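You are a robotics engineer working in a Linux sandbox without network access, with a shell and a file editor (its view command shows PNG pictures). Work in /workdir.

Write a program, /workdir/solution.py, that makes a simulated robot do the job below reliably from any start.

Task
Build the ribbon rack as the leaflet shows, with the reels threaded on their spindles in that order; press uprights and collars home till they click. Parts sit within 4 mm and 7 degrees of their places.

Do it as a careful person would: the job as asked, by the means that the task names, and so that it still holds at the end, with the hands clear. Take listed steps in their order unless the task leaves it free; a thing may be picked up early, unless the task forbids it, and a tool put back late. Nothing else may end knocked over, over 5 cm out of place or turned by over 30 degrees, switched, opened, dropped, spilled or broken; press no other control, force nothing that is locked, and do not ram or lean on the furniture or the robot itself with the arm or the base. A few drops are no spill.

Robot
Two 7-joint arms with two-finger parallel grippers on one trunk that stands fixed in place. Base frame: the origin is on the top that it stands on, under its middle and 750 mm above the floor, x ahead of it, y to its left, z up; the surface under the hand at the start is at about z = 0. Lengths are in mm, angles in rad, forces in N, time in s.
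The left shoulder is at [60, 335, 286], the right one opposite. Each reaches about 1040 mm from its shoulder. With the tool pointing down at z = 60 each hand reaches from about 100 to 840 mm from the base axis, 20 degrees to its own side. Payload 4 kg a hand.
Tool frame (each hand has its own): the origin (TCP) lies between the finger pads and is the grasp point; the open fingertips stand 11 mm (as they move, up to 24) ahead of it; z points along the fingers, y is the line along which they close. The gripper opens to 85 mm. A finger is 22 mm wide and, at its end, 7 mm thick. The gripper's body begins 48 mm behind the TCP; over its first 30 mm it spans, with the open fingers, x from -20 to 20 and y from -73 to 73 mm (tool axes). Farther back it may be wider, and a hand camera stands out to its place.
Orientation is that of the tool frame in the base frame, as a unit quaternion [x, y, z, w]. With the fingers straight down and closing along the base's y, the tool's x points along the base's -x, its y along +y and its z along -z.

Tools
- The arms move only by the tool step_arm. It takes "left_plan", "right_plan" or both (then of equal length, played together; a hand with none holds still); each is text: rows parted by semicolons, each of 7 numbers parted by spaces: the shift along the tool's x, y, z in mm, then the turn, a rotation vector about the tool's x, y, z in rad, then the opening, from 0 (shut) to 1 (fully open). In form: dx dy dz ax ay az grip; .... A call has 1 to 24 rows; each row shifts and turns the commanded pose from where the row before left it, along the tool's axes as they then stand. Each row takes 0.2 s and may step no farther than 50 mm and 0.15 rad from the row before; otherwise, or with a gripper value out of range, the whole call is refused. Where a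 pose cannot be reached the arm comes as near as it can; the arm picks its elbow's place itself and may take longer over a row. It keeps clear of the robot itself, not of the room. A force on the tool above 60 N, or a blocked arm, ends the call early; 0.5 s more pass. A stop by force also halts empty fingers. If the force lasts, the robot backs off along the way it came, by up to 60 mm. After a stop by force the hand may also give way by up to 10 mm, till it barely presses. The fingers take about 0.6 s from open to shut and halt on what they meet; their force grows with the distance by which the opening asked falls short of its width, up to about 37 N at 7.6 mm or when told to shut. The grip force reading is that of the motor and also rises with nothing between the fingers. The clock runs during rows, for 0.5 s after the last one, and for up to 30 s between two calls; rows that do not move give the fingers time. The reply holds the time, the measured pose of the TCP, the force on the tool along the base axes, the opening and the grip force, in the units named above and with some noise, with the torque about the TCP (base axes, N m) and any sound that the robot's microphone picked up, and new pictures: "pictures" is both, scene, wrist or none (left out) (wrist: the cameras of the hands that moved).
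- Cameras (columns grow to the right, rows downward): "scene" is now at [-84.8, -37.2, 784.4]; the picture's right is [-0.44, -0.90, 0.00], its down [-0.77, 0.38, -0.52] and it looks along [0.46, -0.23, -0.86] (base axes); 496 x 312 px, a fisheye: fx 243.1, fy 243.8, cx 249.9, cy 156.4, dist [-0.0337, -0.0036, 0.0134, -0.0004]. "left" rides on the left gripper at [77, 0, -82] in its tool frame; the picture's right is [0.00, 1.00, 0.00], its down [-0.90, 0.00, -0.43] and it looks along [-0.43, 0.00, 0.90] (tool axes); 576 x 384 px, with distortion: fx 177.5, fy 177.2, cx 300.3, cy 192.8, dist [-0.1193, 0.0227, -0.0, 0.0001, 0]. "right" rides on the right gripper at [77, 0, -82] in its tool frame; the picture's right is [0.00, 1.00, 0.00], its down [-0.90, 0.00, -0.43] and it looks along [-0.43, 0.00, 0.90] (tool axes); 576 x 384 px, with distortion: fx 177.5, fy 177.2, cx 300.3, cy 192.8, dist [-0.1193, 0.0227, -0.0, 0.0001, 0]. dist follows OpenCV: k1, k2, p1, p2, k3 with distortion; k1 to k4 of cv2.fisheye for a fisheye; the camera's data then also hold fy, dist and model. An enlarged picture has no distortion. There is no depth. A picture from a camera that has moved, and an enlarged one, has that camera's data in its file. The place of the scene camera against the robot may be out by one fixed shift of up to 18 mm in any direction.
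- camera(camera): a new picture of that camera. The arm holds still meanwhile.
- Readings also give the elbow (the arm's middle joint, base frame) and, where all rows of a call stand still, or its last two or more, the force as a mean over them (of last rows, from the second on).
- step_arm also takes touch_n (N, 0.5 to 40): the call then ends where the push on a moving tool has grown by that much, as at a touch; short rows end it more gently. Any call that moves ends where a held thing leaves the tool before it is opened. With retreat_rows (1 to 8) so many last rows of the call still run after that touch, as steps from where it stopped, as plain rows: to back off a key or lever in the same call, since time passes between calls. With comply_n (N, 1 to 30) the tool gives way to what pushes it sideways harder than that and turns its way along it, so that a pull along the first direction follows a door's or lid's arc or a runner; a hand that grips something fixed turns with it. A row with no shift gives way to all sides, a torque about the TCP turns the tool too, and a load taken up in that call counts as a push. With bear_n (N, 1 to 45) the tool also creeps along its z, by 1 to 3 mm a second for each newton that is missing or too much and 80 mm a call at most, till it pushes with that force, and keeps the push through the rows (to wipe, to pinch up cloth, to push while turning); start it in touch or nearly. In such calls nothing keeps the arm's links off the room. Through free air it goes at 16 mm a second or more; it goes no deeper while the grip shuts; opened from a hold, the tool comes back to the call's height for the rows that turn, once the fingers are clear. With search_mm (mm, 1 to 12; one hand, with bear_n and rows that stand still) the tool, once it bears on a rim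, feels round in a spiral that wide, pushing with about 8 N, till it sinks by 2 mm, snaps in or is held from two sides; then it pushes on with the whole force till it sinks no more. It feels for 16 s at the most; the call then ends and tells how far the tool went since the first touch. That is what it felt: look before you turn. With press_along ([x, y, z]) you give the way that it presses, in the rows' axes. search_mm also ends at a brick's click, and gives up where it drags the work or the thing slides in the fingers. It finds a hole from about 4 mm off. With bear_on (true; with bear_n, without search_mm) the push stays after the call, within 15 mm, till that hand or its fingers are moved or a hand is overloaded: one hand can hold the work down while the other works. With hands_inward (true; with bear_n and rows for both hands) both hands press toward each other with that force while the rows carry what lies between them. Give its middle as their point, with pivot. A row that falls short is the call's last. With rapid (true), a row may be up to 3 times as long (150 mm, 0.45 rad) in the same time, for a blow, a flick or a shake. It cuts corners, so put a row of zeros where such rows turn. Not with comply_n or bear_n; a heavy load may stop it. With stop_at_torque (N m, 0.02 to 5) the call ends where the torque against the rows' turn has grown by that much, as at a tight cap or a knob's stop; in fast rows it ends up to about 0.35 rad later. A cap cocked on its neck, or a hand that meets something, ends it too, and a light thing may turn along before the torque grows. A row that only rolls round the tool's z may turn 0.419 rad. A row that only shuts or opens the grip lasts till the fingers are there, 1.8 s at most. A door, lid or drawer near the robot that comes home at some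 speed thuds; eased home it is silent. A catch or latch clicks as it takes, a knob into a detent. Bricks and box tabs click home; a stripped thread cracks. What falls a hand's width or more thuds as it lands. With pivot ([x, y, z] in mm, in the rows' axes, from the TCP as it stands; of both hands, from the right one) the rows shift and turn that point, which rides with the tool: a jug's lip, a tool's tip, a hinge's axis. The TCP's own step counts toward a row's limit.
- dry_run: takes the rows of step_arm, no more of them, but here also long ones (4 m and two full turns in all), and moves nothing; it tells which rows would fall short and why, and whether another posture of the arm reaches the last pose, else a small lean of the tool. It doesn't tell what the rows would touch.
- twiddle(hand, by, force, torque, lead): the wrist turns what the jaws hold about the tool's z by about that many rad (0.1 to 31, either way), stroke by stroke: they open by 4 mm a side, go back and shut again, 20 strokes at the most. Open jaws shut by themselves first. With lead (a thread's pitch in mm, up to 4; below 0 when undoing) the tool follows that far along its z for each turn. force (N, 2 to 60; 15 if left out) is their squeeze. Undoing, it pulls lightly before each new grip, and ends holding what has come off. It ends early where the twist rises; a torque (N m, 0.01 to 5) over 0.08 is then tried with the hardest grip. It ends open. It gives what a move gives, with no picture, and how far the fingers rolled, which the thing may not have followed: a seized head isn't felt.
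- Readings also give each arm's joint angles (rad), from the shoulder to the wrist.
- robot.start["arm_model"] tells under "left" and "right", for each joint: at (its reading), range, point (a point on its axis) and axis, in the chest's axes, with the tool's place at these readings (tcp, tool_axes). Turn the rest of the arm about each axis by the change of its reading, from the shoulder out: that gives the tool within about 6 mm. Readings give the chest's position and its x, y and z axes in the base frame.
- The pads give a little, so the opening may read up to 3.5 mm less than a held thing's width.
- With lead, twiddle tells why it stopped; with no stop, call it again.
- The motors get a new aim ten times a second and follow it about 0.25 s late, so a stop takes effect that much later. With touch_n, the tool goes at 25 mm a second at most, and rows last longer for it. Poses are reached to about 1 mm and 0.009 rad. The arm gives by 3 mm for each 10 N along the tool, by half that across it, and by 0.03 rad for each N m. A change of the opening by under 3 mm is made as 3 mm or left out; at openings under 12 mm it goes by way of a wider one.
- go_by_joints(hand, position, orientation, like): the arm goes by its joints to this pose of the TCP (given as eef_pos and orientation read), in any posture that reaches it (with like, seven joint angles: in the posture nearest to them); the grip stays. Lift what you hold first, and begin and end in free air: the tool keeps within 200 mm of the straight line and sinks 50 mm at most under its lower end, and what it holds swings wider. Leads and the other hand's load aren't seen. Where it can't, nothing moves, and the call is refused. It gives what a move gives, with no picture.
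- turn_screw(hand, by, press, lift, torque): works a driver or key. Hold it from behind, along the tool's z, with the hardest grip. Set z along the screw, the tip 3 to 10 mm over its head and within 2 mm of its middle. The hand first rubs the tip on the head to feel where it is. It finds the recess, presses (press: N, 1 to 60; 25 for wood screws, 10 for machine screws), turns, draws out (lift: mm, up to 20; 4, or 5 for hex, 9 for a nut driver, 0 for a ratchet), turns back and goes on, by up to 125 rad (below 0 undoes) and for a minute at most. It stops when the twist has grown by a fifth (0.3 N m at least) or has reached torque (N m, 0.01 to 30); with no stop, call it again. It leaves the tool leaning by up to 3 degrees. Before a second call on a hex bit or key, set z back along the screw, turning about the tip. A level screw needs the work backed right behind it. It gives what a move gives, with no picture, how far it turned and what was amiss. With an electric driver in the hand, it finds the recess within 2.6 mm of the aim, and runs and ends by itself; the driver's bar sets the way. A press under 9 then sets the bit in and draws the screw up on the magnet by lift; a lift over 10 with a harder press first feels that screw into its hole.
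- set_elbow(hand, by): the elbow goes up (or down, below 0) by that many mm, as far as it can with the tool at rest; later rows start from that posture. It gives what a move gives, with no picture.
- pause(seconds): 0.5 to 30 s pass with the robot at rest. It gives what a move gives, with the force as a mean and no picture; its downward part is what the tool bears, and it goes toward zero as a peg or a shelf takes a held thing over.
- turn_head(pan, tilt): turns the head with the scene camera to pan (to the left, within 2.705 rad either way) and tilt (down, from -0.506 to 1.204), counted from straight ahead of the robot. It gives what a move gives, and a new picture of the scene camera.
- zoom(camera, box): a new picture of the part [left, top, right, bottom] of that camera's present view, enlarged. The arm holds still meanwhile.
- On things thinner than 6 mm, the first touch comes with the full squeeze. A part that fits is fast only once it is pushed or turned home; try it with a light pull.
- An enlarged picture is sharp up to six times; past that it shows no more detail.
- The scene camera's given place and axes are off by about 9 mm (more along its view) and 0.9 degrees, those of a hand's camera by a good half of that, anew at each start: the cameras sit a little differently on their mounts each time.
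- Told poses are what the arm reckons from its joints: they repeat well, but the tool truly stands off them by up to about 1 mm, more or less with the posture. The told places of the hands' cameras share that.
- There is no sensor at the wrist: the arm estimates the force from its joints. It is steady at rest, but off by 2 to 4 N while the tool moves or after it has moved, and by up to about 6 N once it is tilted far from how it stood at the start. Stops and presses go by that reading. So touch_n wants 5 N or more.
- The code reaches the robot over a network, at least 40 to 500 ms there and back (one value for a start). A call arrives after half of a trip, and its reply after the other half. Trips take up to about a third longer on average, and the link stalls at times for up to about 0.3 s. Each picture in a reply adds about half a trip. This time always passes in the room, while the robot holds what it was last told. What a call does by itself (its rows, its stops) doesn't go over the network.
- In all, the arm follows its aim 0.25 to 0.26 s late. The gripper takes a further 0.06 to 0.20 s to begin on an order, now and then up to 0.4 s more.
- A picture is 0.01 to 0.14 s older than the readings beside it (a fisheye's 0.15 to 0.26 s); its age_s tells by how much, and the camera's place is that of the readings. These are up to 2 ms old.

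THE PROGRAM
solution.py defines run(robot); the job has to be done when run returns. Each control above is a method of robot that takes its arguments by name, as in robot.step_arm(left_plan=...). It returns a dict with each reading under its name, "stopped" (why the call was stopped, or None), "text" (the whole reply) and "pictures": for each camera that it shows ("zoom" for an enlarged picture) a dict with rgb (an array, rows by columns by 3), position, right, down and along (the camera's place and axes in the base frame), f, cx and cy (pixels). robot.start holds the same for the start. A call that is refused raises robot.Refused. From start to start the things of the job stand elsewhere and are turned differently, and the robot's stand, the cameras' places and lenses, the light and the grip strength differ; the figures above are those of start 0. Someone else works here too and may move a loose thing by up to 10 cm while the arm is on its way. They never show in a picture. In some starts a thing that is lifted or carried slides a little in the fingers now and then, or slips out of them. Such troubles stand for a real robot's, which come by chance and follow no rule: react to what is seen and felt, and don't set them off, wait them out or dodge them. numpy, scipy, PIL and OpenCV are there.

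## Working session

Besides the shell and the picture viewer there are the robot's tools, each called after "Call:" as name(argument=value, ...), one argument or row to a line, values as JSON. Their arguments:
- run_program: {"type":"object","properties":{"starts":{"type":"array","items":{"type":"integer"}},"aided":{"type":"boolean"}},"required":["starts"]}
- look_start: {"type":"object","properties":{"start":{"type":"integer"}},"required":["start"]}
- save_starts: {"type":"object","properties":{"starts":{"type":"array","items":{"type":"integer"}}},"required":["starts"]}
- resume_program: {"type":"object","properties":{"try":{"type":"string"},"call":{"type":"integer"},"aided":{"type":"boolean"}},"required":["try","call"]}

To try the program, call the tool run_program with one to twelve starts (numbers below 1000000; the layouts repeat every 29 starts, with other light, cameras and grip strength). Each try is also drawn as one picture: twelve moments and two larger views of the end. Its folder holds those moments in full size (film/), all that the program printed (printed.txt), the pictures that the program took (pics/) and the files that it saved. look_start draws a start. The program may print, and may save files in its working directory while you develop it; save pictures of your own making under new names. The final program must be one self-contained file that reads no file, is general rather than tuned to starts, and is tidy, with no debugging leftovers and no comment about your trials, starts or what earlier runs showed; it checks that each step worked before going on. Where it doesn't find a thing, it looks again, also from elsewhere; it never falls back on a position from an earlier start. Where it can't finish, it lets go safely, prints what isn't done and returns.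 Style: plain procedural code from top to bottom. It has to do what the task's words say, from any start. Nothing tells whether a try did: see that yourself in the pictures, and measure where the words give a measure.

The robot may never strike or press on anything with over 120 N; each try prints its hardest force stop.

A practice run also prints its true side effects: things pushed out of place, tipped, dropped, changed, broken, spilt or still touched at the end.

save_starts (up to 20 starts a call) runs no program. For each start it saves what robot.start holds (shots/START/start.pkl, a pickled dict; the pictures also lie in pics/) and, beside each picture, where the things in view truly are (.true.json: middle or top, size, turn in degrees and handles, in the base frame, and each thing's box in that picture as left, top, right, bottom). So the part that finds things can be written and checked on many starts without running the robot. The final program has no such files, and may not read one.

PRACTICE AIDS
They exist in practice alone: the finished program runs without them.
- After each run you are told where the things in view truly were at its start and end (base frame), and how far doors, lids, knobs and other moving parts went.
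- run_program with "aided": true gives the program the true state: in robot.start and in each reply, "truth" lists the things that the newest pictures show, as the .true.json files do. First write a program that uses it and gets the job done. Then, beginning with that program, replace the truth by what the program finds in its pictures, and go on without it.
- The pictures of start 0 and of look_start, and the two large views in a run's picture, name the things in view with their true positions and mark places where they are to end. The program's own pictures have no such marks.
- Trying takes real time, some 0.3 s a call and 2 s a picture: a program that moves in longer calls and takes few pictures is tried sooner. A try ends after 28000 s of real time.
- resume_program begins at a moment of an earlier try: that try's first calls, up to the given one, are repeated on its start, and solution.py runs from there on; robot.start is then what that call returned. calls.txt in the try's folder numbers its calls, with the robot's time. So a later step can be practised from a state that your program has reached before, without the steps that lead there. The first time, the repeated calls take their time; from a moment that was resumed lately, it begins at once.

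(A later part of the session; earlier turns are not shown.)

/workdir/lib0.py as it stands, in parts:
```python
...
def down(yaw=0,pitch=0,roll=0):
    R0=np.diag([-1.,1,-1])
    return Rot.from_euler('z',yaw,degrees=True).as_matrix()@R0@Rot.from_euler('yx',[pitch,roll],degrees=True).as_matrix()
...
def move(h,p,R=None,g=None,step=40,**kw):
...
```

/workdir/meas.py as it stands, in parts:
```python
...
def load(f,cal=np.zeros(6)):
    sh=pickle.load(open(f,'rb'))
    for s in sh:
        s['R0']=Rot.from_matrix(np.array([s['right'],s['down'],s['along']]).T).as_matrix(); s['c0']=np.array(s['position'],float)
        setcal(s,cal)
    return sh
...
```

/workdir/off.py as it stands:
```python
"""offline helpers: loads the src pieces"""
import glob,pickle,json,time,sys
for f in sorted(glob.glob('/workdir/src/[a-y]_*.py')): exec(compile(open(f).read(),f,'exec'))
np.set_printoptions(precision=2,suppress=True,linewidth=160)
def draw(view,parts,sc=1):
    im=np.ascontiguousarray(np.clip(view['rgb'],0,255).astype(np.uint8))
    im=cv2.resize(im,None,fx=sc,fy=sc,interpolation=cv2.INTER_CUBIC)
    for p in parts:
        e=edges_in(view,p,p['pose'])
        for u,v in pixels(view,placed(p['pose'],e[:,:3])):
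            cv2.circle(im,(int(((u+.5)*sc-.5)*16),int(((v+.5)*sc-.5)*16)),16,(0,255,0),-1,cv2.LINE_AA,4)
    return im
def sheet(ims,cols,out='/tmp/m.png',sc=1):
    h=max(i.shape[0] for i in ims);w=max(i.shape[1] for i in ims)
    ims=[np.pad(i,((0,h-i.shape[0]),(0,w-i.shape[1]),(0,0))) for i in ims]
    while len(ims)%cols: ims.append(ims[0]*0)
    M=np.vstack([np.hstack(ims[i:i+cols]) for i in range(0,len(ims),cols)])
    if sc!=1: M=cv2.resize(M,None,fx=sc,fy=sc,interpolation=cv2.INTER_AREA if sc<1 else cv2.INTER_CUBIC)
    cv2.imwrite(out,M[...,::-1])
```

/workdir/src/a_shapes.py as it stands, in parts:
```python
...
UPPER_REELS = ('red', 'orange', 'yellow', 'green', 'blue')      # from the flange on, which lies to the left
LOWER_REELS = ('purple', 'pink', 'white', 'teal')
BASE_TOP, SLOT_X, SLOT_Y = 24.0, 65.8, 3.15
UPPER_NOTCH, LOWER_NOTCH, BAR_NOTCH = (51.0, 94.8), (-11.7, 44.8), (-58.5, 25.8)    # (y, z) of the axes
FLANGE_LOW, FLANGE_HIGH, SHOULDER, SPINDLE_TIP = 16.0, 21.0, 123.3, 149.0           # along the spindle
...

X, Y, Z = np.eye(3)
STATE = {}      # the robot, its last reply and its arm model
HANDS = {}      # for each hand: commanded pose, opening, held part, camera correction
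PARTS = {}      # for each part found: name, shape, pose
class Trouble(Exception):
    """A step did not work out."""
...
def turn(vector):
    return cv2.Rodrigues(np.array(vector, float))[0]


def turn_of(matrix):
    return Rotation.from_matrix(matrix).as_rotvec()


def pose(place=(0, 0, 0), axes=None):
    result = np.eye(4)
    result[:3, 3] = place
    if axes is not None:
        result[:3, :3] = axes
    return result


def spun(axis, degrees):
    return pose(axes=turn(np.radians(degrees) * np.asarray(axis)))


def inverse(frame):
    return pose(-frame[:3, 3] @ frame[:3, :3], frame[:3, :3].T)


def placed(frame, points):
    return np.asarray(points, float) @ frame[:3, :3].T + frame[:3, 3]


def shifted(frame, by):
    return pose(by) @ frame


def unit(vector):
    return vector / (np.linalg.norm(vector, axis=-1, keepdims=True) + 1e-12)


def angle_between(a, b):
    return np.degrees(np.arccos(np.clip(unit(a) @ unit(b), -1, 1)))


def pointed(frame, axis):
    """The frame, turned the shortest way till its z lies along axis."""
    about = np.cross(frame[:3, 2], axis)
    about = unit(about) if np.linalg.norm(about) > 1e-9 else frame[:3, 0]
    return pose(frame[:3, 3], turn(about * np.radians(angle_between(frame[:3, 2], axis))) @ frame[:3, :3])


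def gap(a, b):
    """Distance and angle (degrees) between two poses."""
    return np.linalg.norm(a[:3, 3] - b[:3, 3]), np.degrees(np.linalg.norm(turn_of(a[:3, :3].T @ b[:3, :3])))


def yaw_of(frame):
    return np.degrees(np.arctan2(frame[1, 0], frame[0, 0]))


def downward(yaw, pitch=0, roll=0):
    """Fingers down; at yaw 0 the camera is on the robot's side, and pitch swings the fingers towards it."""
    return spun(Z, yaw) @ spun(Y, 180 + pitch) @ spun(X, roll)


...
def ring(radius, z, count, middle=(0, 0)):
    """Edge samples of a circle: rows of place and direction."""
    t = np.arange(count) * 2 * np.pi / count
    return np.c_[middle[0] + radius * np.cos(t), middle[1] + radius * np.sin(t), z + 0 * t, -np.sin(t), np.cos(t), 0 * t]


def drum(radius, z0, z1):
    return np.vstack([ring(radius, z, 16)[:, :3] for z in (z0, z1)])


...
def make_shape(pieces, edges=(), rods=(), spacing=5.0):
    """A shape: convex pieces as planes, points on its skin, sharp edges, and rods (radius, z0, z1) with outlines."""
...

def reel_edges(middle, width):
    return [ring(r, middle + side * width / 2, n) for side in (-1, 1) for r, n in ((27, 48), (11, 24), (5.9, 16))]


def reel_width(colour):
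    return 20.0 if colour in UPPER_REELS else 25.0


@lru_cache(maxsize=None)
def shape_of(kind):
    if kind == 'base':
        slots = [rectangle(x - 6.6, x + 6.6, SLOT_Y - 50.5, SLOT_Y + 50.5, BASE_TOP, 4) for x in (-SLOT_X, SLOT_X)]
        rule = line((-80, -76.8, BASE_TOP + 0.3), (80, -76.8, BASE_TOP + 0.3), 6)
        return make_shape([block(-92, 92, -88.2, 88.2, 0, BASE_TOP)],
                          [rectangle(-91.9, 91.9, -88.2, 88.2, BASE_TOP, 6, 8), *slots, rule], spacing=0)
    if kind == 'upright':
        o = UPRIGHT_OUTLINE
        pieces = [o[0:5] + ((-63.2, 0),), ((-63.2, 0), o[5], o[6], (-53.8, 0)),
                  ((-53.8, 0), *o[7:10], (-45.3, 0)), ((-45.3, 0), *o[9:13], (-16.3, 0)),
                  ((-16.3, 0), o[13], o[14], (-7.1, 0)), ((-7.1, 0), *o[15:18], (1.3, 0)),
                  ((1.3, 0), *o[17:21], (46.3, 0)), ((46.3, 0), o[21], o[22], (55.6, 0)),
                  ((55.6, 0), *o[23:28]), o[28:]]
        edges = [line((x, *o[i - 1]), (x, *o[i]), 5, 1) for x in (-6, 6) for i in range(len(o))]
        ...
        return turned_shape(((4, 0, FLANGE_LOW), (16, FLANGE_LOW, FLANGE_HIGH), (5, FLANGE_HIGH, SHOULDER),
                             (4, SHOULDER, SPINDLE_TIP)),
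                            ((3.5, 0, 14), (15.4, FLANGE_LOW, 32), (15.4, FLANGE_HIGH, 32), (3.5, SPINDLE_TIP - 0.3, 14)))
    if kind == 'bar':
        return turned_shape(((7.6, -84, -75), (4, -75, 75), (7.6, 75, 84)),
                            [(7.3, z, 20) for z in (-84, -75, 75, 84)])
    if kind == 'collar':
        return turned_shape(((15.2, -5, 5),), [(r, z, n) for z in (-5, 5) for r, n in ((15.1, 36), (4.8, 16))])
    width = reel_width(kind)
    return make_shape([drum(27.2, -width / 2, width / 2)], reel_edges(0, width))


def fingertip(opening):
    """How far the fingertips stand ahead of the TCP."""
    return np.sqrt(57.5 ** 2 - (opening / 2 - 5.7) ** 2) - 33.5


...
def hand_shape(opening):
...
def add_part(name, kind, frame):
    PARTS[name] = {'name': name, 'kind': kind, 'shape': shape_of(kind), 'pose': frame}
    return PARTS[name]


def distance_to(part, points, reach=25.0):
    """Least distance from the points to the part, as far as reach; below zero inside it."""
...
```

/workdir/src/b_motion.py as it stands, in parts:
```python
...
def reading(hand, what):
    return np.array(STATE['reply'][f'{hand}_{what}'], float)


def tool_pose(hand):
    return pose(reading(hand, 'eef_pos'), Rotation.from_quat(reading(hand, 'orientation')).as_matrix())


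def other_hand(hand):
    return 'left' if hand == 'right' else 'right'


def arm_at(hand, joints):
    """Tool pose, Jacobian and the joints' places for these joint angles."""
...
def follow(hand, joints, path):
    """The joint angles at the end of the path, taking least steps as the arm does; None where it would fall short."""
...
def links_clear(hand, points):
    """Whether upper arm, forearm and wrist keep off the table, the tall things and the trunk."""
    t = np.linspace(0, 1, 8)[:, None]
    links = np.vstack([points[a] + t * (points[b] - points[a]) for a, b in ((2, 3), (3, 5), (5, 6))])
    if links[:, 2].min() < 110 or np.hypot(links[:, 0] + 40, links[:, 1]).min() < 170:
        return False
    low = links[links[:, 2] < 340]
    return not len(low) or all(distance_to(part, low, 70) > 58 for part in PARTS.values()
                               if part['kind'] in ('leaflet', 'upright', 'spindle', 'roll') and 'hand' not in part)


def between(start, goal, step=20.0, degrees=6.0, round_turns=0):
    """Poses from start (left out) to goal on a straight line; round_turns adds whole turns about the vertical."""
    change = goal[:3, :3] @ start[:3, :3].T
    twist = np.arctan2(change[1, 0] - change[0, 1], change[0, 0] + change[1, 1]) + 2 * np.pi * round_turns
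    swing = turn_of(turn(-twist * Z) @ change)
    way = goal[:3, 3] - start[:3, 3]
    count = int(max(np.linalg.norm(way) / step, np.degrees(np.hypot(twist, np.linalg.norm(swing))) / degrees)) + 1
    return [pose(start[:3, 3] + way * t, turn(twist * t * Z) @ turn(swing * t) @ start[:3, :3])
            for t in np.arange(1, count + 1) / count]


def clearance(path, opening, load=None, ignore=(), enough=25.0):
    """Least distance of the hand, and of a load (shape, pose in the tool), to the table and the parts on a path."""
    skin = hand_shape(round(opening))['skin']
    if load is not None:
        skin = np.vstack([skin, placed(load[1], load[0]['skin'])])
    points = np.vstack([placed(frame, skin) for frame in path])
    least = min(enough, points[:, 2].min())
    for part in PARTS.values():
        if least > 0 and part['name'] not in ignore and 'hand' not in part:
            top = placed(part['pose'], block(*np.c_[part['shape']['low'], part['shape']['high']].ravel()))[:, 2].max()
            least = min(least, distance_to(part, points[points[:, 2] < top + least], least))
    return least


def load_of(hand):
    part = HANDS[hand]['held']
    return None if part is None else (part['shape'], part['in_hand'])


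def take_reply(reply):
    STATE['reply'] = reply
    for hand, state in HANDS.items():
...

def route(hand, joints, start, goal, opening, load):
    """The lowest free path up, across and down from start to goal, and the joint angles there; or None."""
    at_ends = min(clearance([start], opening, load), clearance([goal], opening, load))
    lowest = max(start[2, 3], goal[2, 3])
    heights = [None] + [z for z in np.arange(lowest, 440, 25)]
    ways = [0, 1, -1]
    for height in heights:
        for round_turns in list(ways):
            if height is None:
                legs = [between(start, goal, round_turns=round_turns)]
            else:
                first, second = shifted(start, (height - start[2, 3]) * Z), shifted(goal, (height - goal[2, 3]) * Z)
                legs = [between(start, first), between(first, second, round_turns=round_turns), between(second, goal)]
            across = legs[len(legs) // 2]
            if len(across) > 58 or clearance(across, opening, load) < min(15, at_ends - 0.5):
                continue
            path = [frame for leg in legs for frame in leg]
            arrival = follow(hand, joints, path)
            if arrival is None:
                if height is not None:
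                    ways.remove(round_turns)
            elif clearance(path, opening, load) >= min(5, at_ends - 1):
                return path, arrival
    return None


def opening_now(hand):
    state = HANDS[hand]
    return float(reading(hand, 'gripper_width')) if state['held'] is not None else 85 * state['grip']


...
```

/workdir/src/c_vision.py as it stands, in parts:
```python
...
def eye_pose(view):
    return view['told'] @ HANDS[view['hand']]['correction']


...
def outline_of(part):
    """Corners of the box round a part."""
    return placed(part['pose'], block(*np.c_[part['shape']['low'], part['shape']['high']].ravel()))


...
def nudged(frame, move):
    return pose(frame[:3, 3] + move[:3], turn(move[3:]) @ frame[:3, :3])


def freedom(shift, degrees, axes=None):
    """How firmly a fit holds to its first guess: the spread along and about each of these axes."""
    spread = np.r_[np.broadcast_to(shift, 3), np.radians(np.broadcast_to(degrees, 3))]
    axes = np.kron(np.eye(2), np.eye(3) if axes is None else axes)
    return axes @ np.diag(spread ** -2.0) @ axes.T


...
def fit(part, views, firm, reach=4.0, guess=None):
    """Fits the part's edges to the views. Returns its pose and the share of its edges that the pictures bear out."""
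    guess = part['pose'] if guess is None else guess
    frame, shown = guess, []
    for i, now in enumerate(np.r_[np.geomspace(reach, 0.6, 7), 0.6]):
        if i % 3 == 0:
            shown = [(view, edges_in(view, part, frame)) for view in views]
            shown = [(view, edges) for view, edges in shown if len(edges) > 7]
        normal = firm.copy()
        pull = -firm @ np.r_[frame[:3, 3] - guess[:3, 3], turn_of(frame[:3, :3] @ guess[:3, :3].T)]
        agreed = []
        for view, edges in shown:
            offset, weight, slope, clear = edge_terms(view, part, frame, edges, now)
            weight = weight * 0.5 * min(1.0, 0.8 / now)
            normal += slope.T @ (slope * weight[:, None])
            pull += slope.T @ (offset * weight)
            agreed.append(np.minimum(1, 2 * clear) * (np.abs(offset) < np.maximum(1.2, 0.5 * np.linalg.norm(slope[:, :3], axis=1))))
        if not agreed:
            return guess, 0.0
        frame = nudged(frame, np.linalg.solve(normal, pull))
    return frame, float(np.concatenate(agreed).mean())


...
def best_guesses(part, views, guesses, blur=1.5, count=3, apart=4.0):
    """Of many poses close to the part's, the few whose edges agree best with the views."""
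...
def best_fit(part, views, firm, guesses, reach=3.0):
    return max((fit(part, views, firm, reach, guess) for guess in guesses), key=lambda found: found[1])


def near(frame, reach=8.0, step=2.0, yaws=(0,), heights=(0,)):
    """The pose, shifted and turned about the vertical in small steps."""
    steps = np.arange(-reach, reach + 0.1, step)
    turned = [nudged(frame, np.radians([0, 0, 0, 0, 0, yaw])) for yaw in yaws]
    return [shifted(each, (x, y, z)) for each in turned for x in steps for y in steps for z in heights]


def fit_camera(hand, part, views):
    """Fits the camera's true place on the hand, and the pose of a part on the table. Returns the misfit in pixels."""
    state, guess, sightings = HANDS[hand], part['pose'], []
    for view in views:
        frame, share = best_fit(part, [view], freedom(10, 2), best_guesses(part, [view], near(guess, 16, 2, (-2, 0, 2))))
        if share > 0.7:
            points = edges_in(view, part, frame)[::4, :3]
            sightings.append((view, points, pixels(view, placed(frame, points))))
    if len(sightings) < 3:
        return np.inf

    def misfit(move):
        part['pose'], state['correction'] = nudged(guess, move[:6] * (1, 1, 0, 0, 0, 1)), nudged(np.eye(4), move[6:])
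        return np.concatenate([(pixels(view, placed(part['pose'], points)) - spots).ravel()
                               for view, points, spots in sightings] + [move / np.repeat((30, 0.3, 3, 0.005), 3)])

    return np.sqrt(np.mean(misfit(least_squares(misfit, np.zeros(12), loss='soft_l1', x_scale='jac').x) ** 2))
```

```bash
cd /workdir && python3 - <<'E'
s=open('src/c_vision.py').read()
i=s.index('def fit_camera')
s=s[:i]+'''def fit_camera(hand, part, views):
    """Fits the camera's true place on the hand, and the pose of a part on the table. Returns whether the views agree."""
    guess, sightings = part['pose'], []
    for view in views:
        guesses = best_guesses(part, [view], near(guess, 18, 2, (-1.5, 0, 1.5), (-12, -8, -4, 0, 4, 8, 12)), count=6, apart=3)
        frame, share = best_fit(part, [view], freedom(20, 3), guesses)
        if share > 0.8:
            sightings.append((view['told'], inverse(eye_pose(view)) @ frame))
    if len(sightings) < 4:
        return False

    def misfit(move):
        frame, correction = nudged(guess, move[:6]), nudged(np.eye(4), move[6:])
        errors = [move_between(frame, told @ correction @ seen) / np.repeat((0.4, 0.005), 3) for told, seen in sightings]
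        return np.concatenate(errors + [move / (30, 30, 0.1, 1e-4, 1e-4, 1, 4, 4, 4, 0.006, 0.006, 0.006)])

    best = least_squares(misfit, np.zeros(12), loss='soft_l1', x_scale='jac')
    part['pose'], HANDS[hand]['correction'] = nudged(guess, best.x[:6]), nudged(np.eye(4), best.x[6:])
    return np.sqrt(np.mean(best.fun ** 2)) < 2
'''
s=s.replace('''def freedom(''','''def move_between(start, end):
    return np.r_[end[:3, 3] - start[:3, 3], turn_of(end[:3, :3] @ start[:3, :3].T)]


def freedom(''')
s=s.replace("pull = -firm @ np.r_[frame[:3, 3] - guess[:3, 3], turn_of(frame[:3, :3] @ guess[:3, :3].T)]","pull = -firm @ move_between(guess, frame)")
open('src/c_vision.py','w').write(s)

s=open('src/a_shapes.py').read()
s=s.replace('''    width = reel_width(kind)
    return make_shape([drum(27.2, -width / 2, width / 2)], reel_edges(0, width))
''','''    if kind == 'rack':
        return joined_shape([('base', pose())] + [('upright', seat) for seat in upright_seats()])
    if kind in ('upper roll', 'lower roll'):
        reels = UPPER_REELS if kind == 'upper roll' else LOWER_REELS
        return joined_shape([('spindle', pose()), ('collar', pose((0, 0, SHOULDER + 5)))]
                            + [(colour, shifted(reel_seat(colour), 2 * Z)) for colour in reels])
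    half = reel_width(kind) / 2
    return make_shape([drum(27.2, -half, half)], [ring(r, z, n) for z in (-half, half) for r, n in ((27, 48), (11, 24), (5.9, 16))])


def joined_shape(members):
    """One shape out of several (kind, pose); the round ones all lie along z."""
    shapes = [(shape_of(kind), frame) for kind, frame in members]
    return make_shape([placed(frame, piece) for shape, frame in shapes for piece in shape['pieces']],
                      [shape['edges'] + np.r_[frame[:3, 3], 0, 0, 0] for shape, frame in shapes],
                      [(r, z0 + frame[2, 3], z1 + frame[2, 3]) for shape, frame in shapes for r, z0, z1 in shape['rods']],
                      spacing=6)
''')
s=s.replace('''def reel_edges(middle, width):
    return [ring(r, middle + side * width / 2, n) for side in (-1, 1) for r, n in ((27, 48), (11, 24), (5.9, 16))]


''','')
s=s.replace('''    return 20.0 if colour in UPPER_REELS else 25.0
''','''    return 20.0 if colour in UPPER_REELS else 25.0


def reel_seat(colour):
    """Where a reel belongs along its spindle."""
    reels = UPPER_REELS if colour in UPPER_REELS else LOWER_REELS
    return pose((0, 0, FLANGE_HIGH + (reels.index(colour) + 0.5) * reel_width(colour)))


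def upright_seats():
    return [pose((x, 0, BASE_TOP)) for x in (-SLOT_X, SLOT_X)]


def notch_seat(notch, middle):
    """Where a rod belongs in the rack: its axis points to the right, and this far along it is the rack's middle."""
    return pose((-middle, notch[0], BASE_TOP + notch[1])) @ spun(Y, 90)
''')
open('src/a_shapes.py','w').write(s)

s=open('src/b_motion.py').read()
s=s.replace("if part['kind'] in ('leaflet', 'upright', 'spindle', 'roll') and 'hand' not in part)","if part['shape']['high'][2] > 100 and 'hand' not in part)")
i=s.index('def clearance'); j=s.index('def load_of')
s=s[:i]+'''def clearance(path, opening, load=None, ignore=(), enough=25.0):
    """Least distance of the hand, and of a load (shape, pose in the tool), to the table and the parts on a path.

    Fingertips have to come close to what they pick from, so room above the table and the mats counts fourfold.
    """
    skin = hand_shape(round(opening))['skin']
    if load is not None:
        skin = np.vstack([skin, placed(load[1], load[0]['skin'])])
    path = np.array(path)
    points = (skin @ path[:, :3, :3].transpose(0, 2, 1) + path[:, None, :3, 3]).reshape(-1, 3)
    least = min(enough, 4 * points[:, 2].min())
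    for part in PARTS.values():
        if least > 0 and part['name'] not in ignore and 'hand' not in part:
            corners = outline_of(part)
            close = points[points[:, 2] < corners[:, 2].max() + least]
            close = close[((close[:, :2] > corners[:, :2].min(0) - least) & (close[:, :2] < corners[:, :2].max(0) + least)).all(1)]
            least = min(least, distance_to(part, close, least) * (4 if part['kind'] in ('mat', 'tray') else 1))
    return least


'''+s[j:]
open('src/b_motion.py','w').write(s)
E
cat > src/e_handle.py <<'E'
# ---------------------------------------------------------------- choosing grips

def grip_width(part):
    return {'upright': 12.0, 'spindle': 10.0, 'bar': 8.0, 'collar': 30.0}.get(part['kind'], 54.0)


def round_grip(part, height, pitch, beyond):
    """Fingers across a round part at this height, pitched off its axis, with the tips so far beyond that axis."""
    return pose((0, 0, height)) @ downward(0, pitch) @ pose((0, 0, beyond - fingertip(grip_width(part))))


def grips_of(part):
    """Ways to hold the part: cost, and the tool's pose in the part's axes."""
    kind = part['kind']
    if kind == 'upright':
        return [(cost, pose((0, 18, 66)) @ downward(yaw)) for cost, yaw in ((0, 90), (6, -90))]
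    if kind == 'collar':
        return [(cost, round_grip(part, 0, 0, beyond) @ flip) for cost, beyond in ((0, 3.5), (6, 1.5))
                for flip in (pose(),)]
    if kind == 'spindle':
        return [(cost + extra, round_grip(part, height, pitch, 9)) for cost, height in ((0, 55), (1, 80), (4, 105))
                for extra, pitch in ((0, -50), (2, 50), (3, -70), (4, 70))]
    if kind == 'bar':
        return [(cost + extra, round_grip(part, height, pitch, beyond))
                for cost, height, beyond in ((0, 0, 6), (3, 0, 3), (4, -25, 5), (4, 25, 5))
                for extra, pitch in ((0, 90), (0, -90), (1, 60), (1, -60), (1, 120), (1, -120))]
    if kind in ('upper roll', 'lower roll'):
        return [(cost + extra, round_grip(part, 72, pitch, beyond)) for cost, beyond in ((0, 10), (4, 6))
                for extra, pitch in ((0, 72), (1, 60), (2, 85), (5, -62))]
    half = reel_width(kind) / 2
    return [(0, round_grip(part, 0, 27, (half - 6.5) / 0.89)), (12, round_grip(part, 0, 0, half - 1.5))]


def spins_of(part, step):
    return [pose()] if part['kind'] == 'upright' else [spun(Z, angle) for angle in range(0, 360, step)]


def awkwardness(hand, tool):
    """A cost for stretching far and for leaning the tool; infinite where the pose is out of the question."""
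    stretch = np.linalg.norm(placed(tool, (0, 0, -309)) - STATE['shoulders'][hand])
    lean = angle_between(tool[:3, 2], -Z)
    return np.inf if stretch > 726 or lean > 88 else (max(0, stretch - 660) / 20) ** 2 + lean / 20


def tightness(room):
    return np.inf if room < 1 else max(0, 7 - room) ** 2


def backed(tool, by):
    return tool @ pose((0, 0, -by))


def ways_to_take(hand, part, grip):
    """Tool poses with this grip on the part, each with its cost."""
    ways, width = [], grip_width(part)
    for spin in spins_of(part, 15):
        tool = part['pose'] @ spin @ grip
        cost = awkwardness(hand, tool) + gap(HANDS[hand]['aim'], tool)[1] / 90
        if cost < np.inf:
            cost += tightness(min(clearance([tool, shifted(tool, 20 * Z)], width, None, [part['name']], 7),
                                  clearance([backed(tool, d) for d in (0, 12, 35, 70)], width + SPARE_OPENING, None, [part['name']], 7)))
        if cost < np.inf:
            ways.append((cost, tool))
    return sorted(ways, key=lambda way: way[0])


def ways_to_put(hand, part, in_hand, place):
    """Spins of the part about its axis for putting it in its place, each with its cost and the tool's pose."""
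    ways, width = [], grip_width(part)
    for spin in spins_of(part, 15 if place['seat'][2, 2] > 0.5 else 5):
        tool = place['on']['pose'] @ place['seat'] @ spin @ inverse(in_hand)
        cost = awkwardness(hand, tool) + awkwardness(hand, shifted(tool, place['rise'] * Z)) / 4
        if cost < np.inf:
            path = [shifted(tool, rise * Z) for rise in np.linspace(0, place['rise'], 6)]
            cost += tightness(clearance(path, width + RELEASE_OPENING, None, [part['name']], 7))
        if cost < np.inf:
            ways.append((cost, spin, tool))
    return sorted(ways, key=lambda way: way[0])


def way_in(hand, joints, start, tool, place, opening, load):
    """Whether the arm can carry the load from start to above its place, and down."""
    entry = shifted(tool, place['rise'] * Z)
    found = route(hand, joints, start, lookout_for(entry, place), opening, load)
    return found is not None and follow(hand, found[1], [entry] + between(entry, tool)) is not None


def lookout_for(entry, place):
    """Beside the entry, so that the held part does not hide its place from the camera."""
    return shifted(entry, -place['aside'] * unit(entry[:3, 0] * (1, 1, 0)))


def choose_grip(part, place, hands):
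    """The hand and its pose on the part that get the part to its place with the most room and ease."""
    options = []
    for rank, hand in enumerate(hands):
        for cost, grip in grips_of(part):
            if options and 10 * rank + cost + 2 > min(option[0] for option in options) + 12:
                continue
            takes = ways_to_take(hand, part, grip)[:8]
            puts = ways_to_put(hand, part, inverse(grip), place)[:8] if takes else []
            options += [(10 * rank + cost + a + b + gap(take, put)[1] / 90, hand, take, put)
                        for a, take in takes for b, _, put in puts]
    arrivals, width = {}, grip_width(part)
    for _, hand, take, put in sorted(options, key=lambda option: option[0])[:150]:
        lifted = shifted(take, LIFT * Z)
        if id(take) not in arrivals:
            found = route(hand, reading(hand, 'joint angles'), HANDS[hand]['aim'], backed(take, 70), width + SPARE_OPENING, None)
            arrivals[id(take)] = found and follow(hand, found[1], between(backed(take, 70), take) + between(take, lifted))
        if arrivals[id(take)] is not None:
            part['hand'] = hand
            fits = way_in(hand, arrivals[id(take)], lifted, put, place, width, (part['shape'], inverse(take) @ part['pose']))
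            del part['hand']
            if fits:
                return hand, inverse(part['pose']) @ take, put
    raise Trouble(f"no way to get the {part['name']} to its place")
E
sed -i 's/^X, Y, Z = np.eye(3)$/SPARE_OPENING, RELEASE_OPENING, LIFT = 12.0, 6.0, 30.0\n\nX, Y, Z = np.eye(3)/' src/a_shapes.py
cat > sim.py <<'E'
"""offline planning check with true poses"""
exec(open('/workdir/off.py').read())
def truth(s):
    th={}
    for c in ('scene','left','right'):
        for t in json.load(open(f'/workdir/shots/{s}/pics/000_{c}.true.json'))['things']: th[(t['name'],tuple(t['centre']))]=t
    return list(th.values())
def setup(s):
    st=pickle.load(open(f'/workdir/shots/{s}/start.pkl','rb'))
    PARTS.clear();STATE.update(reply=dict(st),chest=np.array(st['chest position']),clicks=0,
      arms={h:{k:np.array(v) for k,v in m.items()} for h,m in st['arm_model'].items()})
    STATE['shoulders']={h:STATE['chest']+m['point'][1] for h,m in STATE['arms'].items()}
    for h in ('left','right'): HANDS[h]={'aim':tool_pose(h),'grip':1,'held':None,'correction':np.eye(4)}
    return st
if __name__=='__main__':
  for s in map(int,sys.argv[1:]):
    setup(s);T=truth(s);get=lambda n:[t for t in T if n in t['name']]
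    b=get('base')[0];base=add_part('base','rack',pose((*b['centre'][:2],0))@spun(Z,b['yaw']))
    u=get('upright');R=spun(Z,u[0]['yaw']);c=np.mean([t['centre'] for t in u],0)
    tray=add_part('tray','tray',pose((*c[:2],0))@R@pose((65,-57,0)))
    if s!=6: add_part('leaflet','leaflet',tray['pose']@pose((290,215,0)))
    def go(part,place,hands):
        t=time.time()
        try:
            h,g,put=choose_grip(part,place,hands);take=part['pose']@g
            print(s,part['name'],h,'pitch',round(angle_between(g[:3,2],-Z)),'take z',take[:3,2],'put z',put[:3,2],'x',put[:3,0],'room',round(clearance([shifted(put,r*Z) for r in np.linspace(0,place['rise'],12)],grip_width(part)+6,None,[part['name']]),1),'stretch',round(np.linalg.norm(placed(put,(0,0,-309))-STATE['shoulders'][h])),round(time.time()-t,1))
        except Trouble as e: print(s,e,round(time.time()-t,1))
    add_part('s2','spindle',tray['pose']@pose((35,60,9)))
    sp=add_part('s','spindle',tray['pose']@pose((95,60,9)))
    r=add_part('red','red',pose(get('narrow')[0]['centre']))
    go(r,dict(on=sp,seat=reel_seat('red'),rise=135,aside=50),('left','right'));del PARTS['s'],PARTS['red']
    up=add_part('upper roll','upper roll',sp['pose'])
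    pl=dict(on=base,seat=notch_seat(UPPER_NOTCH,74.6),rise=40,aside=0);go(up,pl,('right','left'));up['pose']=base['pose']@pl['seat'];del PARTS['s2']
    lo=add_part('lower roll','lower roll',tray['pose']@pose((35,60,9)))
    pl=dict(on=base,seat=notch_seat(LOWER_NOTCH,74.6),rise=60,aside=0);go(lo,pl,('right','left'));lo['pose']=base['pose']@pl['seat']
    bar=add_part('bar','bar',tray['pose']@pose((0,-110,24))@spun(Y,90))
    go(bar,dict(on=base,seat=notch_seat(BAR_NOTCH,0),rise=30,aside=0),('right','left'))
E
python3 sim.py 0 3 6 10 11 13 18
```

```text
0 red left pitch 27 take z [-0.32 -0.32 -0.89] put z [-0.23 -0.39 -0.89] x [-0.45 -0.77  0.45] room 6.4 stretch 652 1.0
0 no way to get the upper roll to its place 2.2
0 no way to get the lower roll to its place 8.4
0 bar right pitch 90 take z [ 0. -0. -1.] put z [-0.41 -0.1  -0.91] x [-0.22  0.97 -0.  ] room 3.6 stretch 683 4.2
3 red left pitch 27 take z [-0.23 -0.39 -0.89] put z [ 0.26 -0.37 -0.89] x [ 0.51 -0.73  0.45] room 6.4 stretch 545 0.9
3 upper roll right pitch 62 take z [ 0.51 -0.72 -0.47] put z [ 0.46 -0.11 -0.88] x [ 0.88 -0.02  0.47] room 24.3 stretch 468 2.1
3 lower roll right pitch 60 take z [-0.3   0.81 -0.5 ] put z [ 0.45 -0.74 -0.5 ] x [-0.89 -0.35 -0.29] room 6.5 stretch 650 2.2
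3 bar right pitch 60 take z [ 0.04 -0.5  -0.87] put z [ 0.46 -0.65 -0.61] x [0.89 0.29 0.35] room 3.7 stretch 662 3.2
6 red left pitch 27 take z [-0.23 -0.39 -0.89] put z [ 0.12 -0.44 -0.89] x [ 0.23 -0.86  0.45] room 6.4 stretch 636 0.2
6 upper roll right pitch 60 take z [-0.22 -0.84 -0.5 ] put z [-0.49 -0.08 -0.87] x [ 0.86  0.14 -0.5 ] room 24.6 stretch 653 1.4
6 lower roll right pitch 60 take z [-0.22  0.84 -0.5 ] put z [-0.6   0.62 -0.5 ] x [ 0.79  0.54 -0.29] room 6.5 stretch 637 2.4
6 bar right pitch 90 take z [ 0. -0. -1.] put z [-0.13  0.81 -0.57] x [ 0.99  0.16 -0.  ] room 6.3 stretch 511 3.1
10 red left pitch 27 take z [-0.12  0.44 -0.89] put z [ 0.44 -0.12 -0.89] x [ 0.86 -0.23  0.45] room 6.4 stretch 584 0.8
10 no way to get the upper roll to its place 1.8
10 no way to get the lower roll to its place 2.2
10 bar right pitch 120 take z [ 0.    0.5  -0.87] put z [-0.46  0.53 -0.71] x [0.35 0.84 0.41] room 2.8 stretch 693 3.5
11 red left pitch 27 take z [-0.44 -0.12 -0.89] put z [-0.23 -0.39 -0.89] x [-0.45 -0.77  0.45] room 6.4 stretch 632 0.5
11 upper roll left pitch 72 take z [-0.48 -0.82 -0.31] put z [ 0.25 -0.19 -0.95] x [-0.76  0.57 -0.31] room 25.0 stretch 448 2.3
11 lower roll left pitch 72 take z [-0.25 -0.92 -0.31] put z [-0.25 -0.84 -0.48] x [-0.92  0.36 -0.15] room 5.6 stretch 431 13.2
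11 bar right pitch 90 take z [ 0. -0. -1.] put z [-0.35 -0.46 -0.82] x [-0.8  0.6 -0. ] room 5.7 stretch 673 4.4
13 red right pitch 27 take z [-0.39  0.23 -0.89] put z [-0.44 -0.12 -0.89] x [-0.86 -0.23  0.45] room 3.2 stretch 588 0.5
13 no way to get the upper roll to its place 1.9
13 no way to get the lower roll to its place 2.4
13 bar right pitch 90 take z [ 0. -0. -1.] put z [-0.42 -0.01 -0.91] x [-0.02  1.   -0.  ] room 3.6 stretch 722 3.4
18 red left pitch 27 take z [-0.32 -0.32 -0.89] put z [ 0.32 -0.32 -0.89] x [ 0.63 -0.63  0.45] room 6.4 stretch 549 0.6
18 upper roll left pitch 60 take z [ 0.61 -0.61 -0.5 ] put z [ 0.5  -0.03 -0.86] x [-0.86 -0.12 -0.5 ] room 24.4 stretch 577 2.1
18 lower roll right pitch 62 take z [ 0.44 -0.76 -0.47] put z [ 0.53 -0.68 -0.51] x [0.85 0.46 0.27] room 6.8 stretch 624 7.3
18 bar right pitch 60 take z [ 0.   -0.5  -0.87] put z [ 0.56 -0.7  -0.43] x [-0.82 -0.51 -0.25] room 5.3 stretch 667 3.8
```

```bash
cd /workdir && cat > t3.py <<'E'
import sys;sys.argv=sys.argv[:1]
exec(open('sim.py').read())
s=0;setup(s);T=truth(s);get=lambda n:[t for t in T if n in t['name']]
b=get('base')[0];base=add_part('base','rack',pose((*b['centre'][:2],0))@spun(Z,b['yaw']))
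tray=add_part('tray','tray',pose((540,-310,0))@spun(Z,90));add_part('leaflet','leaflet',tray['pose']@pose((290,215,0)))
up=add_part('upper roll','upper roll',base['pose']@notch_seat(UPPER_NOTCH,74.6))
lo=add_part('lower roll','lower roll',tray['pose']@pose((35,60,9)))
pl=dict(on=base,seat=notch_seat(LOWER_NOTCH,74.6),rise=60,aside=0)
def tr(hand,q,path):
    for g in path:
        for _ in range(8):
            tool,J,pts=arm_at(hand,q);e=np.r_[g[:3,3]-tool[:3,3],300*turn_of(g[:3,:3]@tool[:3,:3].T)]
            st=J.T@np.linalg.solve(J@J.T+4*np.eye(6),e);q=q+st*min(1,.2/abs(st).max())
    return q,links_clear(hand,pts),pts[3].round()
for hand in ('right','left'):
  for c,g in grips_of(lo)[:4]:
    tk=ways_to_take(hand,lo,g);pu=ways_to_put(hand,lo,inverse(g),pl)
    print(hand,c,len(tk),len(pu))
    q0=reading(hand,'joint angles');A=HANDS[hand]['aim']
    for a,t in tk[:3]: print('  take',round(a,1),t[:3,2],*tr(hand,q0,between(A,t)))
    for a,_,t in pu[:2]: print('  put',round(a,1),t[:3,2],*tr(hand,q0,between(A,t)))
E
python3 t3.py
```

```text
right 0 16 0
  take 4.6 [-0.67  0.67 -0.31] [-0.53  1.51 -0.89  0.88  0.05  1.91  2.23] True [ 418. -550.  315.]
  take 4.6 [-0.48  0.82 -0.31] [-0.72  1.46 -0.9   1.14 -0.03  1.62  2.16] True [ 369. -611.  336.]
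  take 4.7 [-0.25  0.92 -0.31] [-0.9   1.42 -0.92  1.39 -0.09  1.33  2.13] True [ 313. -660.  353.]
right 1 22 0
  take 3.8 [-0.61  0.61 -0.5 ] [-0.56  1.37 -0.89  1.06  0.13  1.72  2.22] True [ 404. -556.  374.]
  take 3.9 [-0.75  0.43 -0.5 ] [-0.4   1.42 -0.88  0.86  0.23  1.94  2.34] True [ 439. -499.  355.]
  take 3.9 [-0.43  0.75 -0.5 ] [-0.73  1.32 -0.9   1.27  0.05  1.47  2.12] True [ 359. -605.  394.]
right 2 9 1
  take 5.4 [-0.5   0.86 -0.09] [-0.7   1.61 -0.91  1.   -0.11  1.79  2.18] False [ 377. -607.  273.]
  take 5.5 [-0.26  0.96 -0.09] [-0.9   1.58 -0.92  1.28 -0.17  1.48  2.19] False [ 316. -664.  287.]
  take 5.6 [ 0.    1.   -0.09] [-1.09  1.57 -0.94  1.55 -0.22  1.16  2.23] False [ 249. -706.  290.]
  put 43.9 [-0.6  -0.23 -0.76] [ 0.4   1.33 -0.59  0.61  0.33  1.96  1.08] True [ 438. -177.  391.]
right 5 16 0
  take 3.8 [ 0.85  0.23 -0.47] [-0.53  1.39 -0.62  2.8   3.33  1.79  0.9 ] True [ 413. -546.  364.]
  take 3.9 [ 0.76  0.44 -0.47] [-0.22  1.07  0.33  2.67  0.93 -1.65  3.43] True [ 420. -417.  486.]
  take 3.9 [ 0.62  0.62 -0.47] [-0.62  0.93 -0.05  2.45  1.25 -1.1   3.41] True [ 332. -532.  536.]
left 0 4 5
  take 5.4 [-0.48 -0.82 -0.31] [ 0.3   1.5  -0.8   0.81 -0.52  1.09  1.95] True [463. 214. 319.]
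  take 11.4 [ 0.92  0.25 -0.31] [ 1.46  1.98 -0.29 -0.61  1.53  1.61  4.89] False [108. -55. 122.]
  take 14.6 [ 0.95 -0.   -0.31] [ 1.24  1.3  -0.32  1.11  1.73  1.4   3.94] False [198. -51. 399.]
  put 7.2 [-0.73 -0.49 -0.48] [ 0.05  1.51 -1.02  0.77  0.1   1.63  3.72] True [480. 316. 316.]
  put 8.9 [-0.69 -0.48 -0.55] [ 0.03  1.46 -1.02  0.86  0.14  1.54  3.73] True [478. 324. 339.]
left 1 8 3
  take 4.0 [-0.22 -0.84 -0.5 ] [ 0.24  1.29 -0.8   1.24 -0.53  0.56  1.84] True [453. 240. 407.]
  take 4.2 [-0.   -0.87 -0.5 ] [ 0.16  1.31 -0.99  1.51 -0.6   0.07  1.87] False [462. 274. 397.]
  take 4.3 [-0.43 -0.75 -0.5 ] [ 0.35  1.38 -0.72  0.85 -0.41  1.02  1.8 ] True [450. 196. 371.]
  put 14.1 [-0.58 -0.65 -0.5 ] [-0.14  1.46 -1.09  1.14  0.12  1.24  3.74] True [472. 398. 339.]
  put 15.0 [-0.62 -0.66 -0.43] [-0.13  1.5  -1.08  1.07  0.07  1.32  3.73] True [475. 392. 320.]
left 2 1 4
  take 16.3 [ 0.96  0.26 -0.09] [ 1.43  2.01 -0.13 -0.44  1.6   1.64  4.7 ] False [118. -48. 109.]
  put 14.5 [-0.78 -0.27 -0.57] [ 0.26  1.52 -0.95  0.45  0.18  1.91  3.75] True [468. 229. 312.]
  put 14.8 [-0.72 -0.26 -0.64] [ 0.23  1.45 -0.95  0.6   0.22  1.79  3.73] True [469. 244. 340.]
left 5 2 3
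  take 4.9 [-0.44 -0.76 -0.47] [ 0.24  1.72 -1.69  0.84  0.74  1.09  4.45] True [468. 244. 229.]
  take 8.1 [ 0.85  0.23 -0.47] [ 1.34  1.37 -0.05  0.66  1.16  1.42  1.13] False [159. -70. 370.]
  put 11.1 [-0.64 -0.63 -0.44] [ 0.11  1.29 -0.4   1.04 -0.57  1.47  0.97] True [463. 293. 403.]
  put 13.2 [-0.6  -0.62 -0.51] [ 0.11  1.23 -0.39  1.11 -0.55  1.38  1.01] True [455. 293. 427.]
```

```bash
cd /workdir && python3 - <<'E'
s=open('src/b_motion.py').read()
i=s.index('def between'); j=s.index('def clearance')
s=s[:i]+'''def between(start, goal, step=20.0, degrees=6.0, round_turns=0):
    """Poses from start (left out) to goal on a straight line; round_turns adds whole turns about the tool's z."""
    swung = pointed(start, goal[:3, 2])
    swing = turn_of(swung[:3, :3] @ start[:3, :3].T)
    roll = np.radians(yaw_of(inverse(swung) @ goal)) + 2 * np.pi * round_turns
    way = goal[:3, 3] - start[:3, 3]
    count = int(max(np.linalg.norm(way) / step, np.degrees(np.hypot(roll, np.linalg.norm(swing))) / degrees)) + 1
    return [pose(start[:3, 3] + way * t, turn(swing * t) @ start[:3, :3] @ turn(roll * t * Z))
            for t in np.arange(1, count + 1) / count]


'''+s[j:]
i=s.index('def route'); j=s.index('def opening_now')
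s=s[:i]+'''def route(hand, joints, start, goal, opening, load):
    """A low free path up, across and down from start to goal, and the joint angles there; or None."""
    at_ends = clearance([start, goal], opening, load)
    lowest = max(start[2, 3], goal[2, 3])
    for round_turns in (0, 1, -1):
        if len(between(start, goal, 1e3, 10, round_turns)) > 35:
            continue
        for height in [None, *np.arange(lowest, max(lowest, 380) + 1, 25)]:
            first, second = (frame if height is None else shifted(frame, (height - frame[2, 3]) * Z) for frame in (start, goal))
            across = between(first, second, round_turns=round_turns)
            if all(clearance(across[i::4], opening, load) > min(15, at_ends - 0.5) for i in range(min(4, len(across)))):
                path = [*between(start, first), *across, *between(second, goal)]
                path = [frame for before, frame in zip([start] + path, path) if max(gap(before, frame)) > 1e-3] or [goal]
                arrival = follow(hand, joints, path)
                if arrival is not None and clearance(path, opening, load) > min(5, at_ends - 1):
                    return path, arrival
                if arrival is None and (height is not None and height > lowest + 60):
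                    break
    return None


'''+s[j:]
s=s.replace("    return 'left' if hand == 'right' else 'right'\n","    return 'left' if hand == 'right' else 'right'\n")
open('src/b_motion.py','w').write(s)
s=open('src/a_shapes.py').read()
s=s.replace('''    about = np.cross(frame[:3, 2], axis)
    about = unit(about) if np.linalg.norm(about) > 1e-9 else frame[:3, 0]
    return pose(frame[:3, 3], turn(about * np.radians(angle_between(frame[:3, 2], axis))) @ frame[:3, :3])''','''    about = np.cross(frame[:3, 2], unit(axis))
    angle = np.arctan2(np.linalg.norm(about), frame[:3, 2] @ unit(axis))
    return pose(frame[:3, 3], turn(angle * unit(about + 1e-9 * frame[:3, 0])) @ frame[:3, :3])''')
open('src/a_shapes.py','w').write(s)
s=open('sim.py').read()
i=s.index("    add_part('s2'")
s=s[:i]+'''    for first,second in ((35,95),(95,35))[:int(os.environ.get('N',1))]:
        add_part('s2','spindle',tray['pose']@pose((second,60,9)))
        sp=add_part('s','spindle',tray['pose']@pose((first,60,9)))
        r=add_part('red','red',pose(get('narrow')[0]['centre']))
        go(r,dict(on=sp,seat=reel_seat('red'),rise=135,aside=50),('left','right'));del PARTS['s'],PARTS['red']
        up=add_part('upper roll','upper roll',sp['pose'])
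        pl=dict(on=base,seat=notch_seat(UPPER_NOTCH,74.6),rise=40,aside=0);go(up,pl,('right','left'));up['pose']=base['pose']@pl['seat'];del PARTS['s2']
        lo=add_part('lower roll','lower roll',tray['pose']@pose((second,60,9)))
        pl=dict(on=base,seat=notch_seat(LOWER_NOTCH,74.6),rise=60,aside=0);go(lo,pl,('right','left'));del PARTS['upper roll'],PARTS['lower roll']
'''
s=s.replace("exec(open(","import os\nexec(open(",1)
s=s.replace("print(s,part['name'],h,'pitch',round(angle_between(g[:3,2],-Z)),'take z',take[:3,2],'put z',put[:3,2],'x',put[:3,0],","print(s,part['name'],h,'pitch',round(angle_between(g[:3,2],-Z)*np.sign(g[2,0])),'take',take[:3,2],'put',put[:3,2],")
open('sim.py','w').write(s)
E
export OMP_NUM_THREADS=1 OPENBLAS_NUM_THREADS=1; (python3 sim.py 0 1 2 3 4 5 6 7 8 9 > /tmp/a.txt &  python3 sim.py 10 11 12 13 14 15 16 17 18 19 > /tmp/b.txt; wait); cat /tmp/a.txt /tmp/b.txt
```

```text
0 red right pitch 27 take [-0.32  0.32 -0.89] put [-0.32  0.32 -0.89] room 6.4 stretch 531 1.0
0 upper roll right pitch 72 take [-0.48  0.82 -0.31] put [ 0.07 -0.3  -0.95] room 25.0 stretch 515 1.7
0 lower roll left pitch 60 take [-0.61 -0.61 -0.5 ] put [-0.58 -0.65 -0.5 ] room 6.5 stretch 620 2.2
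1 red right pitch 27 take [-0.23  0.39 -0.89] put [-0.23  0.39 -0.89] room 6.4 stretch 501 0.4
1 upper roll right pitch 72 take [-0.25  0.92 -0.31] put [-0.05 -0.31 -0.95] room 25.0 stretch 559 1.6
1 lower roll left pitch 60 take [-0.61 -0.61 -0.5 ] put [-0.68 -0.4  -0.61] room 2.7 stretch 702 3.4
2 red right pitch 27 take [-0.32  0.32 -0.89] put [-0.32  0.32 -0.89] room 6.4 stretch 532 0.4
2 upper roll right pitch 72 take [-0.25  0.92 -0.31] put [-0.02 -0.31 -0.95] room 25.0 stretch 550 1.6
2 no way to get the lower roll to its place 4.2
3 red right pitch 27 take [-0.32  0.32 -0.89] put [-0.35  0.29 -0.89] room 6.4 stretch 529 0.4
3 upper roll right pitch 72 take [-0.33  0.89 -0.31] put [ 0.31 -0.02 -0.95] room 25.0 stretch 501 1.6
3 lower roll right pitch 60 take [-0.3   0.81 -0.5 ] put [ 0.45 -0.74 -0.5 ] room 6.5 stretch 650 2.3
4 red right pitch 27 take [-0.32  0.32 -0.89] put [-0.32  0.32 -0.89] room 6.4 stretch 528 0.4
4 upper roll right pitch 72 take [-0.25  0.92 -0.31] put [-0.05 -0.31 -0.95] room 25.0 stretch 581 1.7
4 no way to get the lower roll to its place 3.7
5 red right pitch 27 take [-0.32  0.32 -0.89] put [-0.32  0.32 -0.89] room 6.4 stretch 529 0.4
5 upper roll right pitch 72 take [-0.25  0.92 -0.31] put [ 0.03 -0.31 -0.95] room 25.0 stretch 570 1.6
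5 no way to get the lower roll to its place 2.7
6 red right pitch 27 take [-0.39  0.23 -0.89] put [-0.39  0.23 -0.89] room 6.4 stretch 557 0.3
6 upper roll right pitch 72 take [ 0.    0.95 -0.31] put [-0.31 -0.05 -0.95] room 25.0 stretch 601 1.3
6 lower roll right pitch 72 take [-0.25  0.92 -0.31] put [-0.43  0.77 -0.48] room 5.6 stretch 585 1.6
7 red right pitch 27 take [-0.32  0.32 -0.89] put [-0.32  0.32 -0.89] room 6.4 stretch 538 0.4
7 upper roll right pitch 72 take [-0.25  0.92 -0.31] put [-0.04 -0.31 -0.95] room 25.0 stretch 522 1.5
7 lower roll left pitch 60 take [-0.43 -0.75 -0.5 ] put [-0.72 -0.42 -0.56] room 4.0 stretch 717 3.8
8 red right pitch 27 take [-0.39  0.23 -0.89] put [-0.39  0.23 -0.89] room 6.4 stretch 553 0.4
8 upper roll right pitch 72 take [-0.25  0.92 -0.31] put [ 0.3   0.06 -0.95] room 25.0 stretch 464 1.6
8 lower roll right pitch 72 take [-0.48  0.82 -0.31] put [ 0.46 -0.75 -0.48] room 5.6 stretch 622 1.8
9 red right pitch 27 take [-0.32  0.32 -0.89] put [-0.3   0.34 -0.89] room 6.4 stretch 535 0.4
9 upper roll right pitch 72 take [-0.2   0.93 -0.31] put [ 0.05 -0.31 -0.95] room 25.0 stretch 520 1.4
9 no way to get the lower roll to its place 2.4
10 red right pitch 27 take [ 0.32  0.32 -0.89] put [ 0.32  0.32 -0.89] room 6.4 stretch 325 0.9
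10 upper roll right pitch 72 take [-0.48  0.82 -0.31] put [-0.02 -0.31 -0.95] room 25.0 stretch 589 1.3
10 no way to get the lower roll to its place 1.5
11 red right pitch 27 take [-0.44  0.12 -0.89] put [-0.44  0.12 -0.89] room 6.4 stretch 624 0.5
11 upper roll right pitch 72 take [-0.25  0.92 -0.31] put [ 0.25 -0.19 -0.95] room 25.0 stretch 393 1.9
11 lower roll right pitch 60 take [ 0.22  0.84 -0.5 ] put [ 0.   -0.83 -0.56] room 4.0 stretch 651 7.4
12 red right pitch 27 take [-0.32  0.32 -0.89] put [-0.32  0.32 -0.89] room 6.4 stretch 530 0.4
12 upper roll right pitch 72 take [-0.25  0.92 -0.31] put [ 0.02 -0.31 -0.95] room 25.0 stretch 518 1.9
12 lower roll left pitch 60 take [-0.61 -0.61 -0.5 ] put [-0.68 -0.54 -0.5 ] room 6.5 stretch 673 3.9
13 red right pitch 27 take [-0.39  0.23 -0.89] put [-0.39  0.23 -0.89] room 6.4 stretch 552 0.4
13 upper roll right pitch 72 take [-0.48  0.82 -0.31] put [ 0.01 -0.31 -0.95] room 25.0 stretch 570 1.4
13 no way to get the lower roll to its place 1.9
14 red right pitch 27 take [-0.39  0.23 -0.89] put [-0.39  0.23 -0.89] room 6.4 stretch 550 0.4
14 upper roll right pitch 72 take [-0.25  0.92 -0.31] put [-0.01 -0.31 -0.95] room 25.0 stretch 566 1.6
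14 lower roll left pitch 60 take [-0.61 -0.61 -0.5 ] put [-0.68 -0.48 -0.56] room 4.0 stretch 690 2.9
15 red right pitch 27 take [-0.39  0.23 -0.89] put [-0.39  0.23 -0.89] room 6.4 stretch 552 0.4
15 upper roll right pitch 72 take [-0.48  0.82 -0.31] put [ 0.04 -0.31 -0.95] room 25.0 stretch 541 1.7
15 lower roll left pitch 60 take [-0.61 -0.61 -0.5 ] put [-0.64 -0.58 -0.5 ] room 6.5 stretch 664 1.9
16 red right pitch 27 take [-0.32  0.32 -0.89] put [-0.32  0.32 -0.89] room 6.4 stretch 531 0.4
16 upper roll right pitch 72 take [-0.25  0.92 -0.31] put [ 0.01 -0.31 -0.95] room 25.0 stretch 584 1.5
16 no way to get the lower roll to its place 2.8
17 red right pitch 27 take [-0.32  0.32 -0.89] put [-0.32  0.32 -0.89] room 6.4 stretch 530 0.4
17 upper roll right pitch 72 take [-0.25  0.92 -0.31] put [-0.01 -0.31 -0.95] room 25.0 stretch 578 1.5
17 no way to get the lower roll to its place 1.7
18 red right pitch 27 take [-0.32  0.32 -0.89] put [-0.32  0.32 -0.89] room 6.4 stretch 529 0.4
18 upper roll right pitch 72 take [-0.25  0.92 -0.31] put [ 0.31  0.03 -0.95] room 25.0 stretch 504 1.6
18 lower roll right pitch 72 take [-0.25  0.92 -0.31] put [ 0.38 -0.79 -0.48] room 5.6 stretch 682 2.0
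19 red right pitch 27 take [-0.39  0.23 -0.89] put [-0.39  0.23 -0.89] room 6.4 stretch 552 0.4
19 upper roll right pitch 72 take [-0.48  0.82 -0.31] put [ 0.05 -0.3  -0.95] room 25.0 stretch 536 1.6
19 no way to get the lower roll to its place 3.3
```

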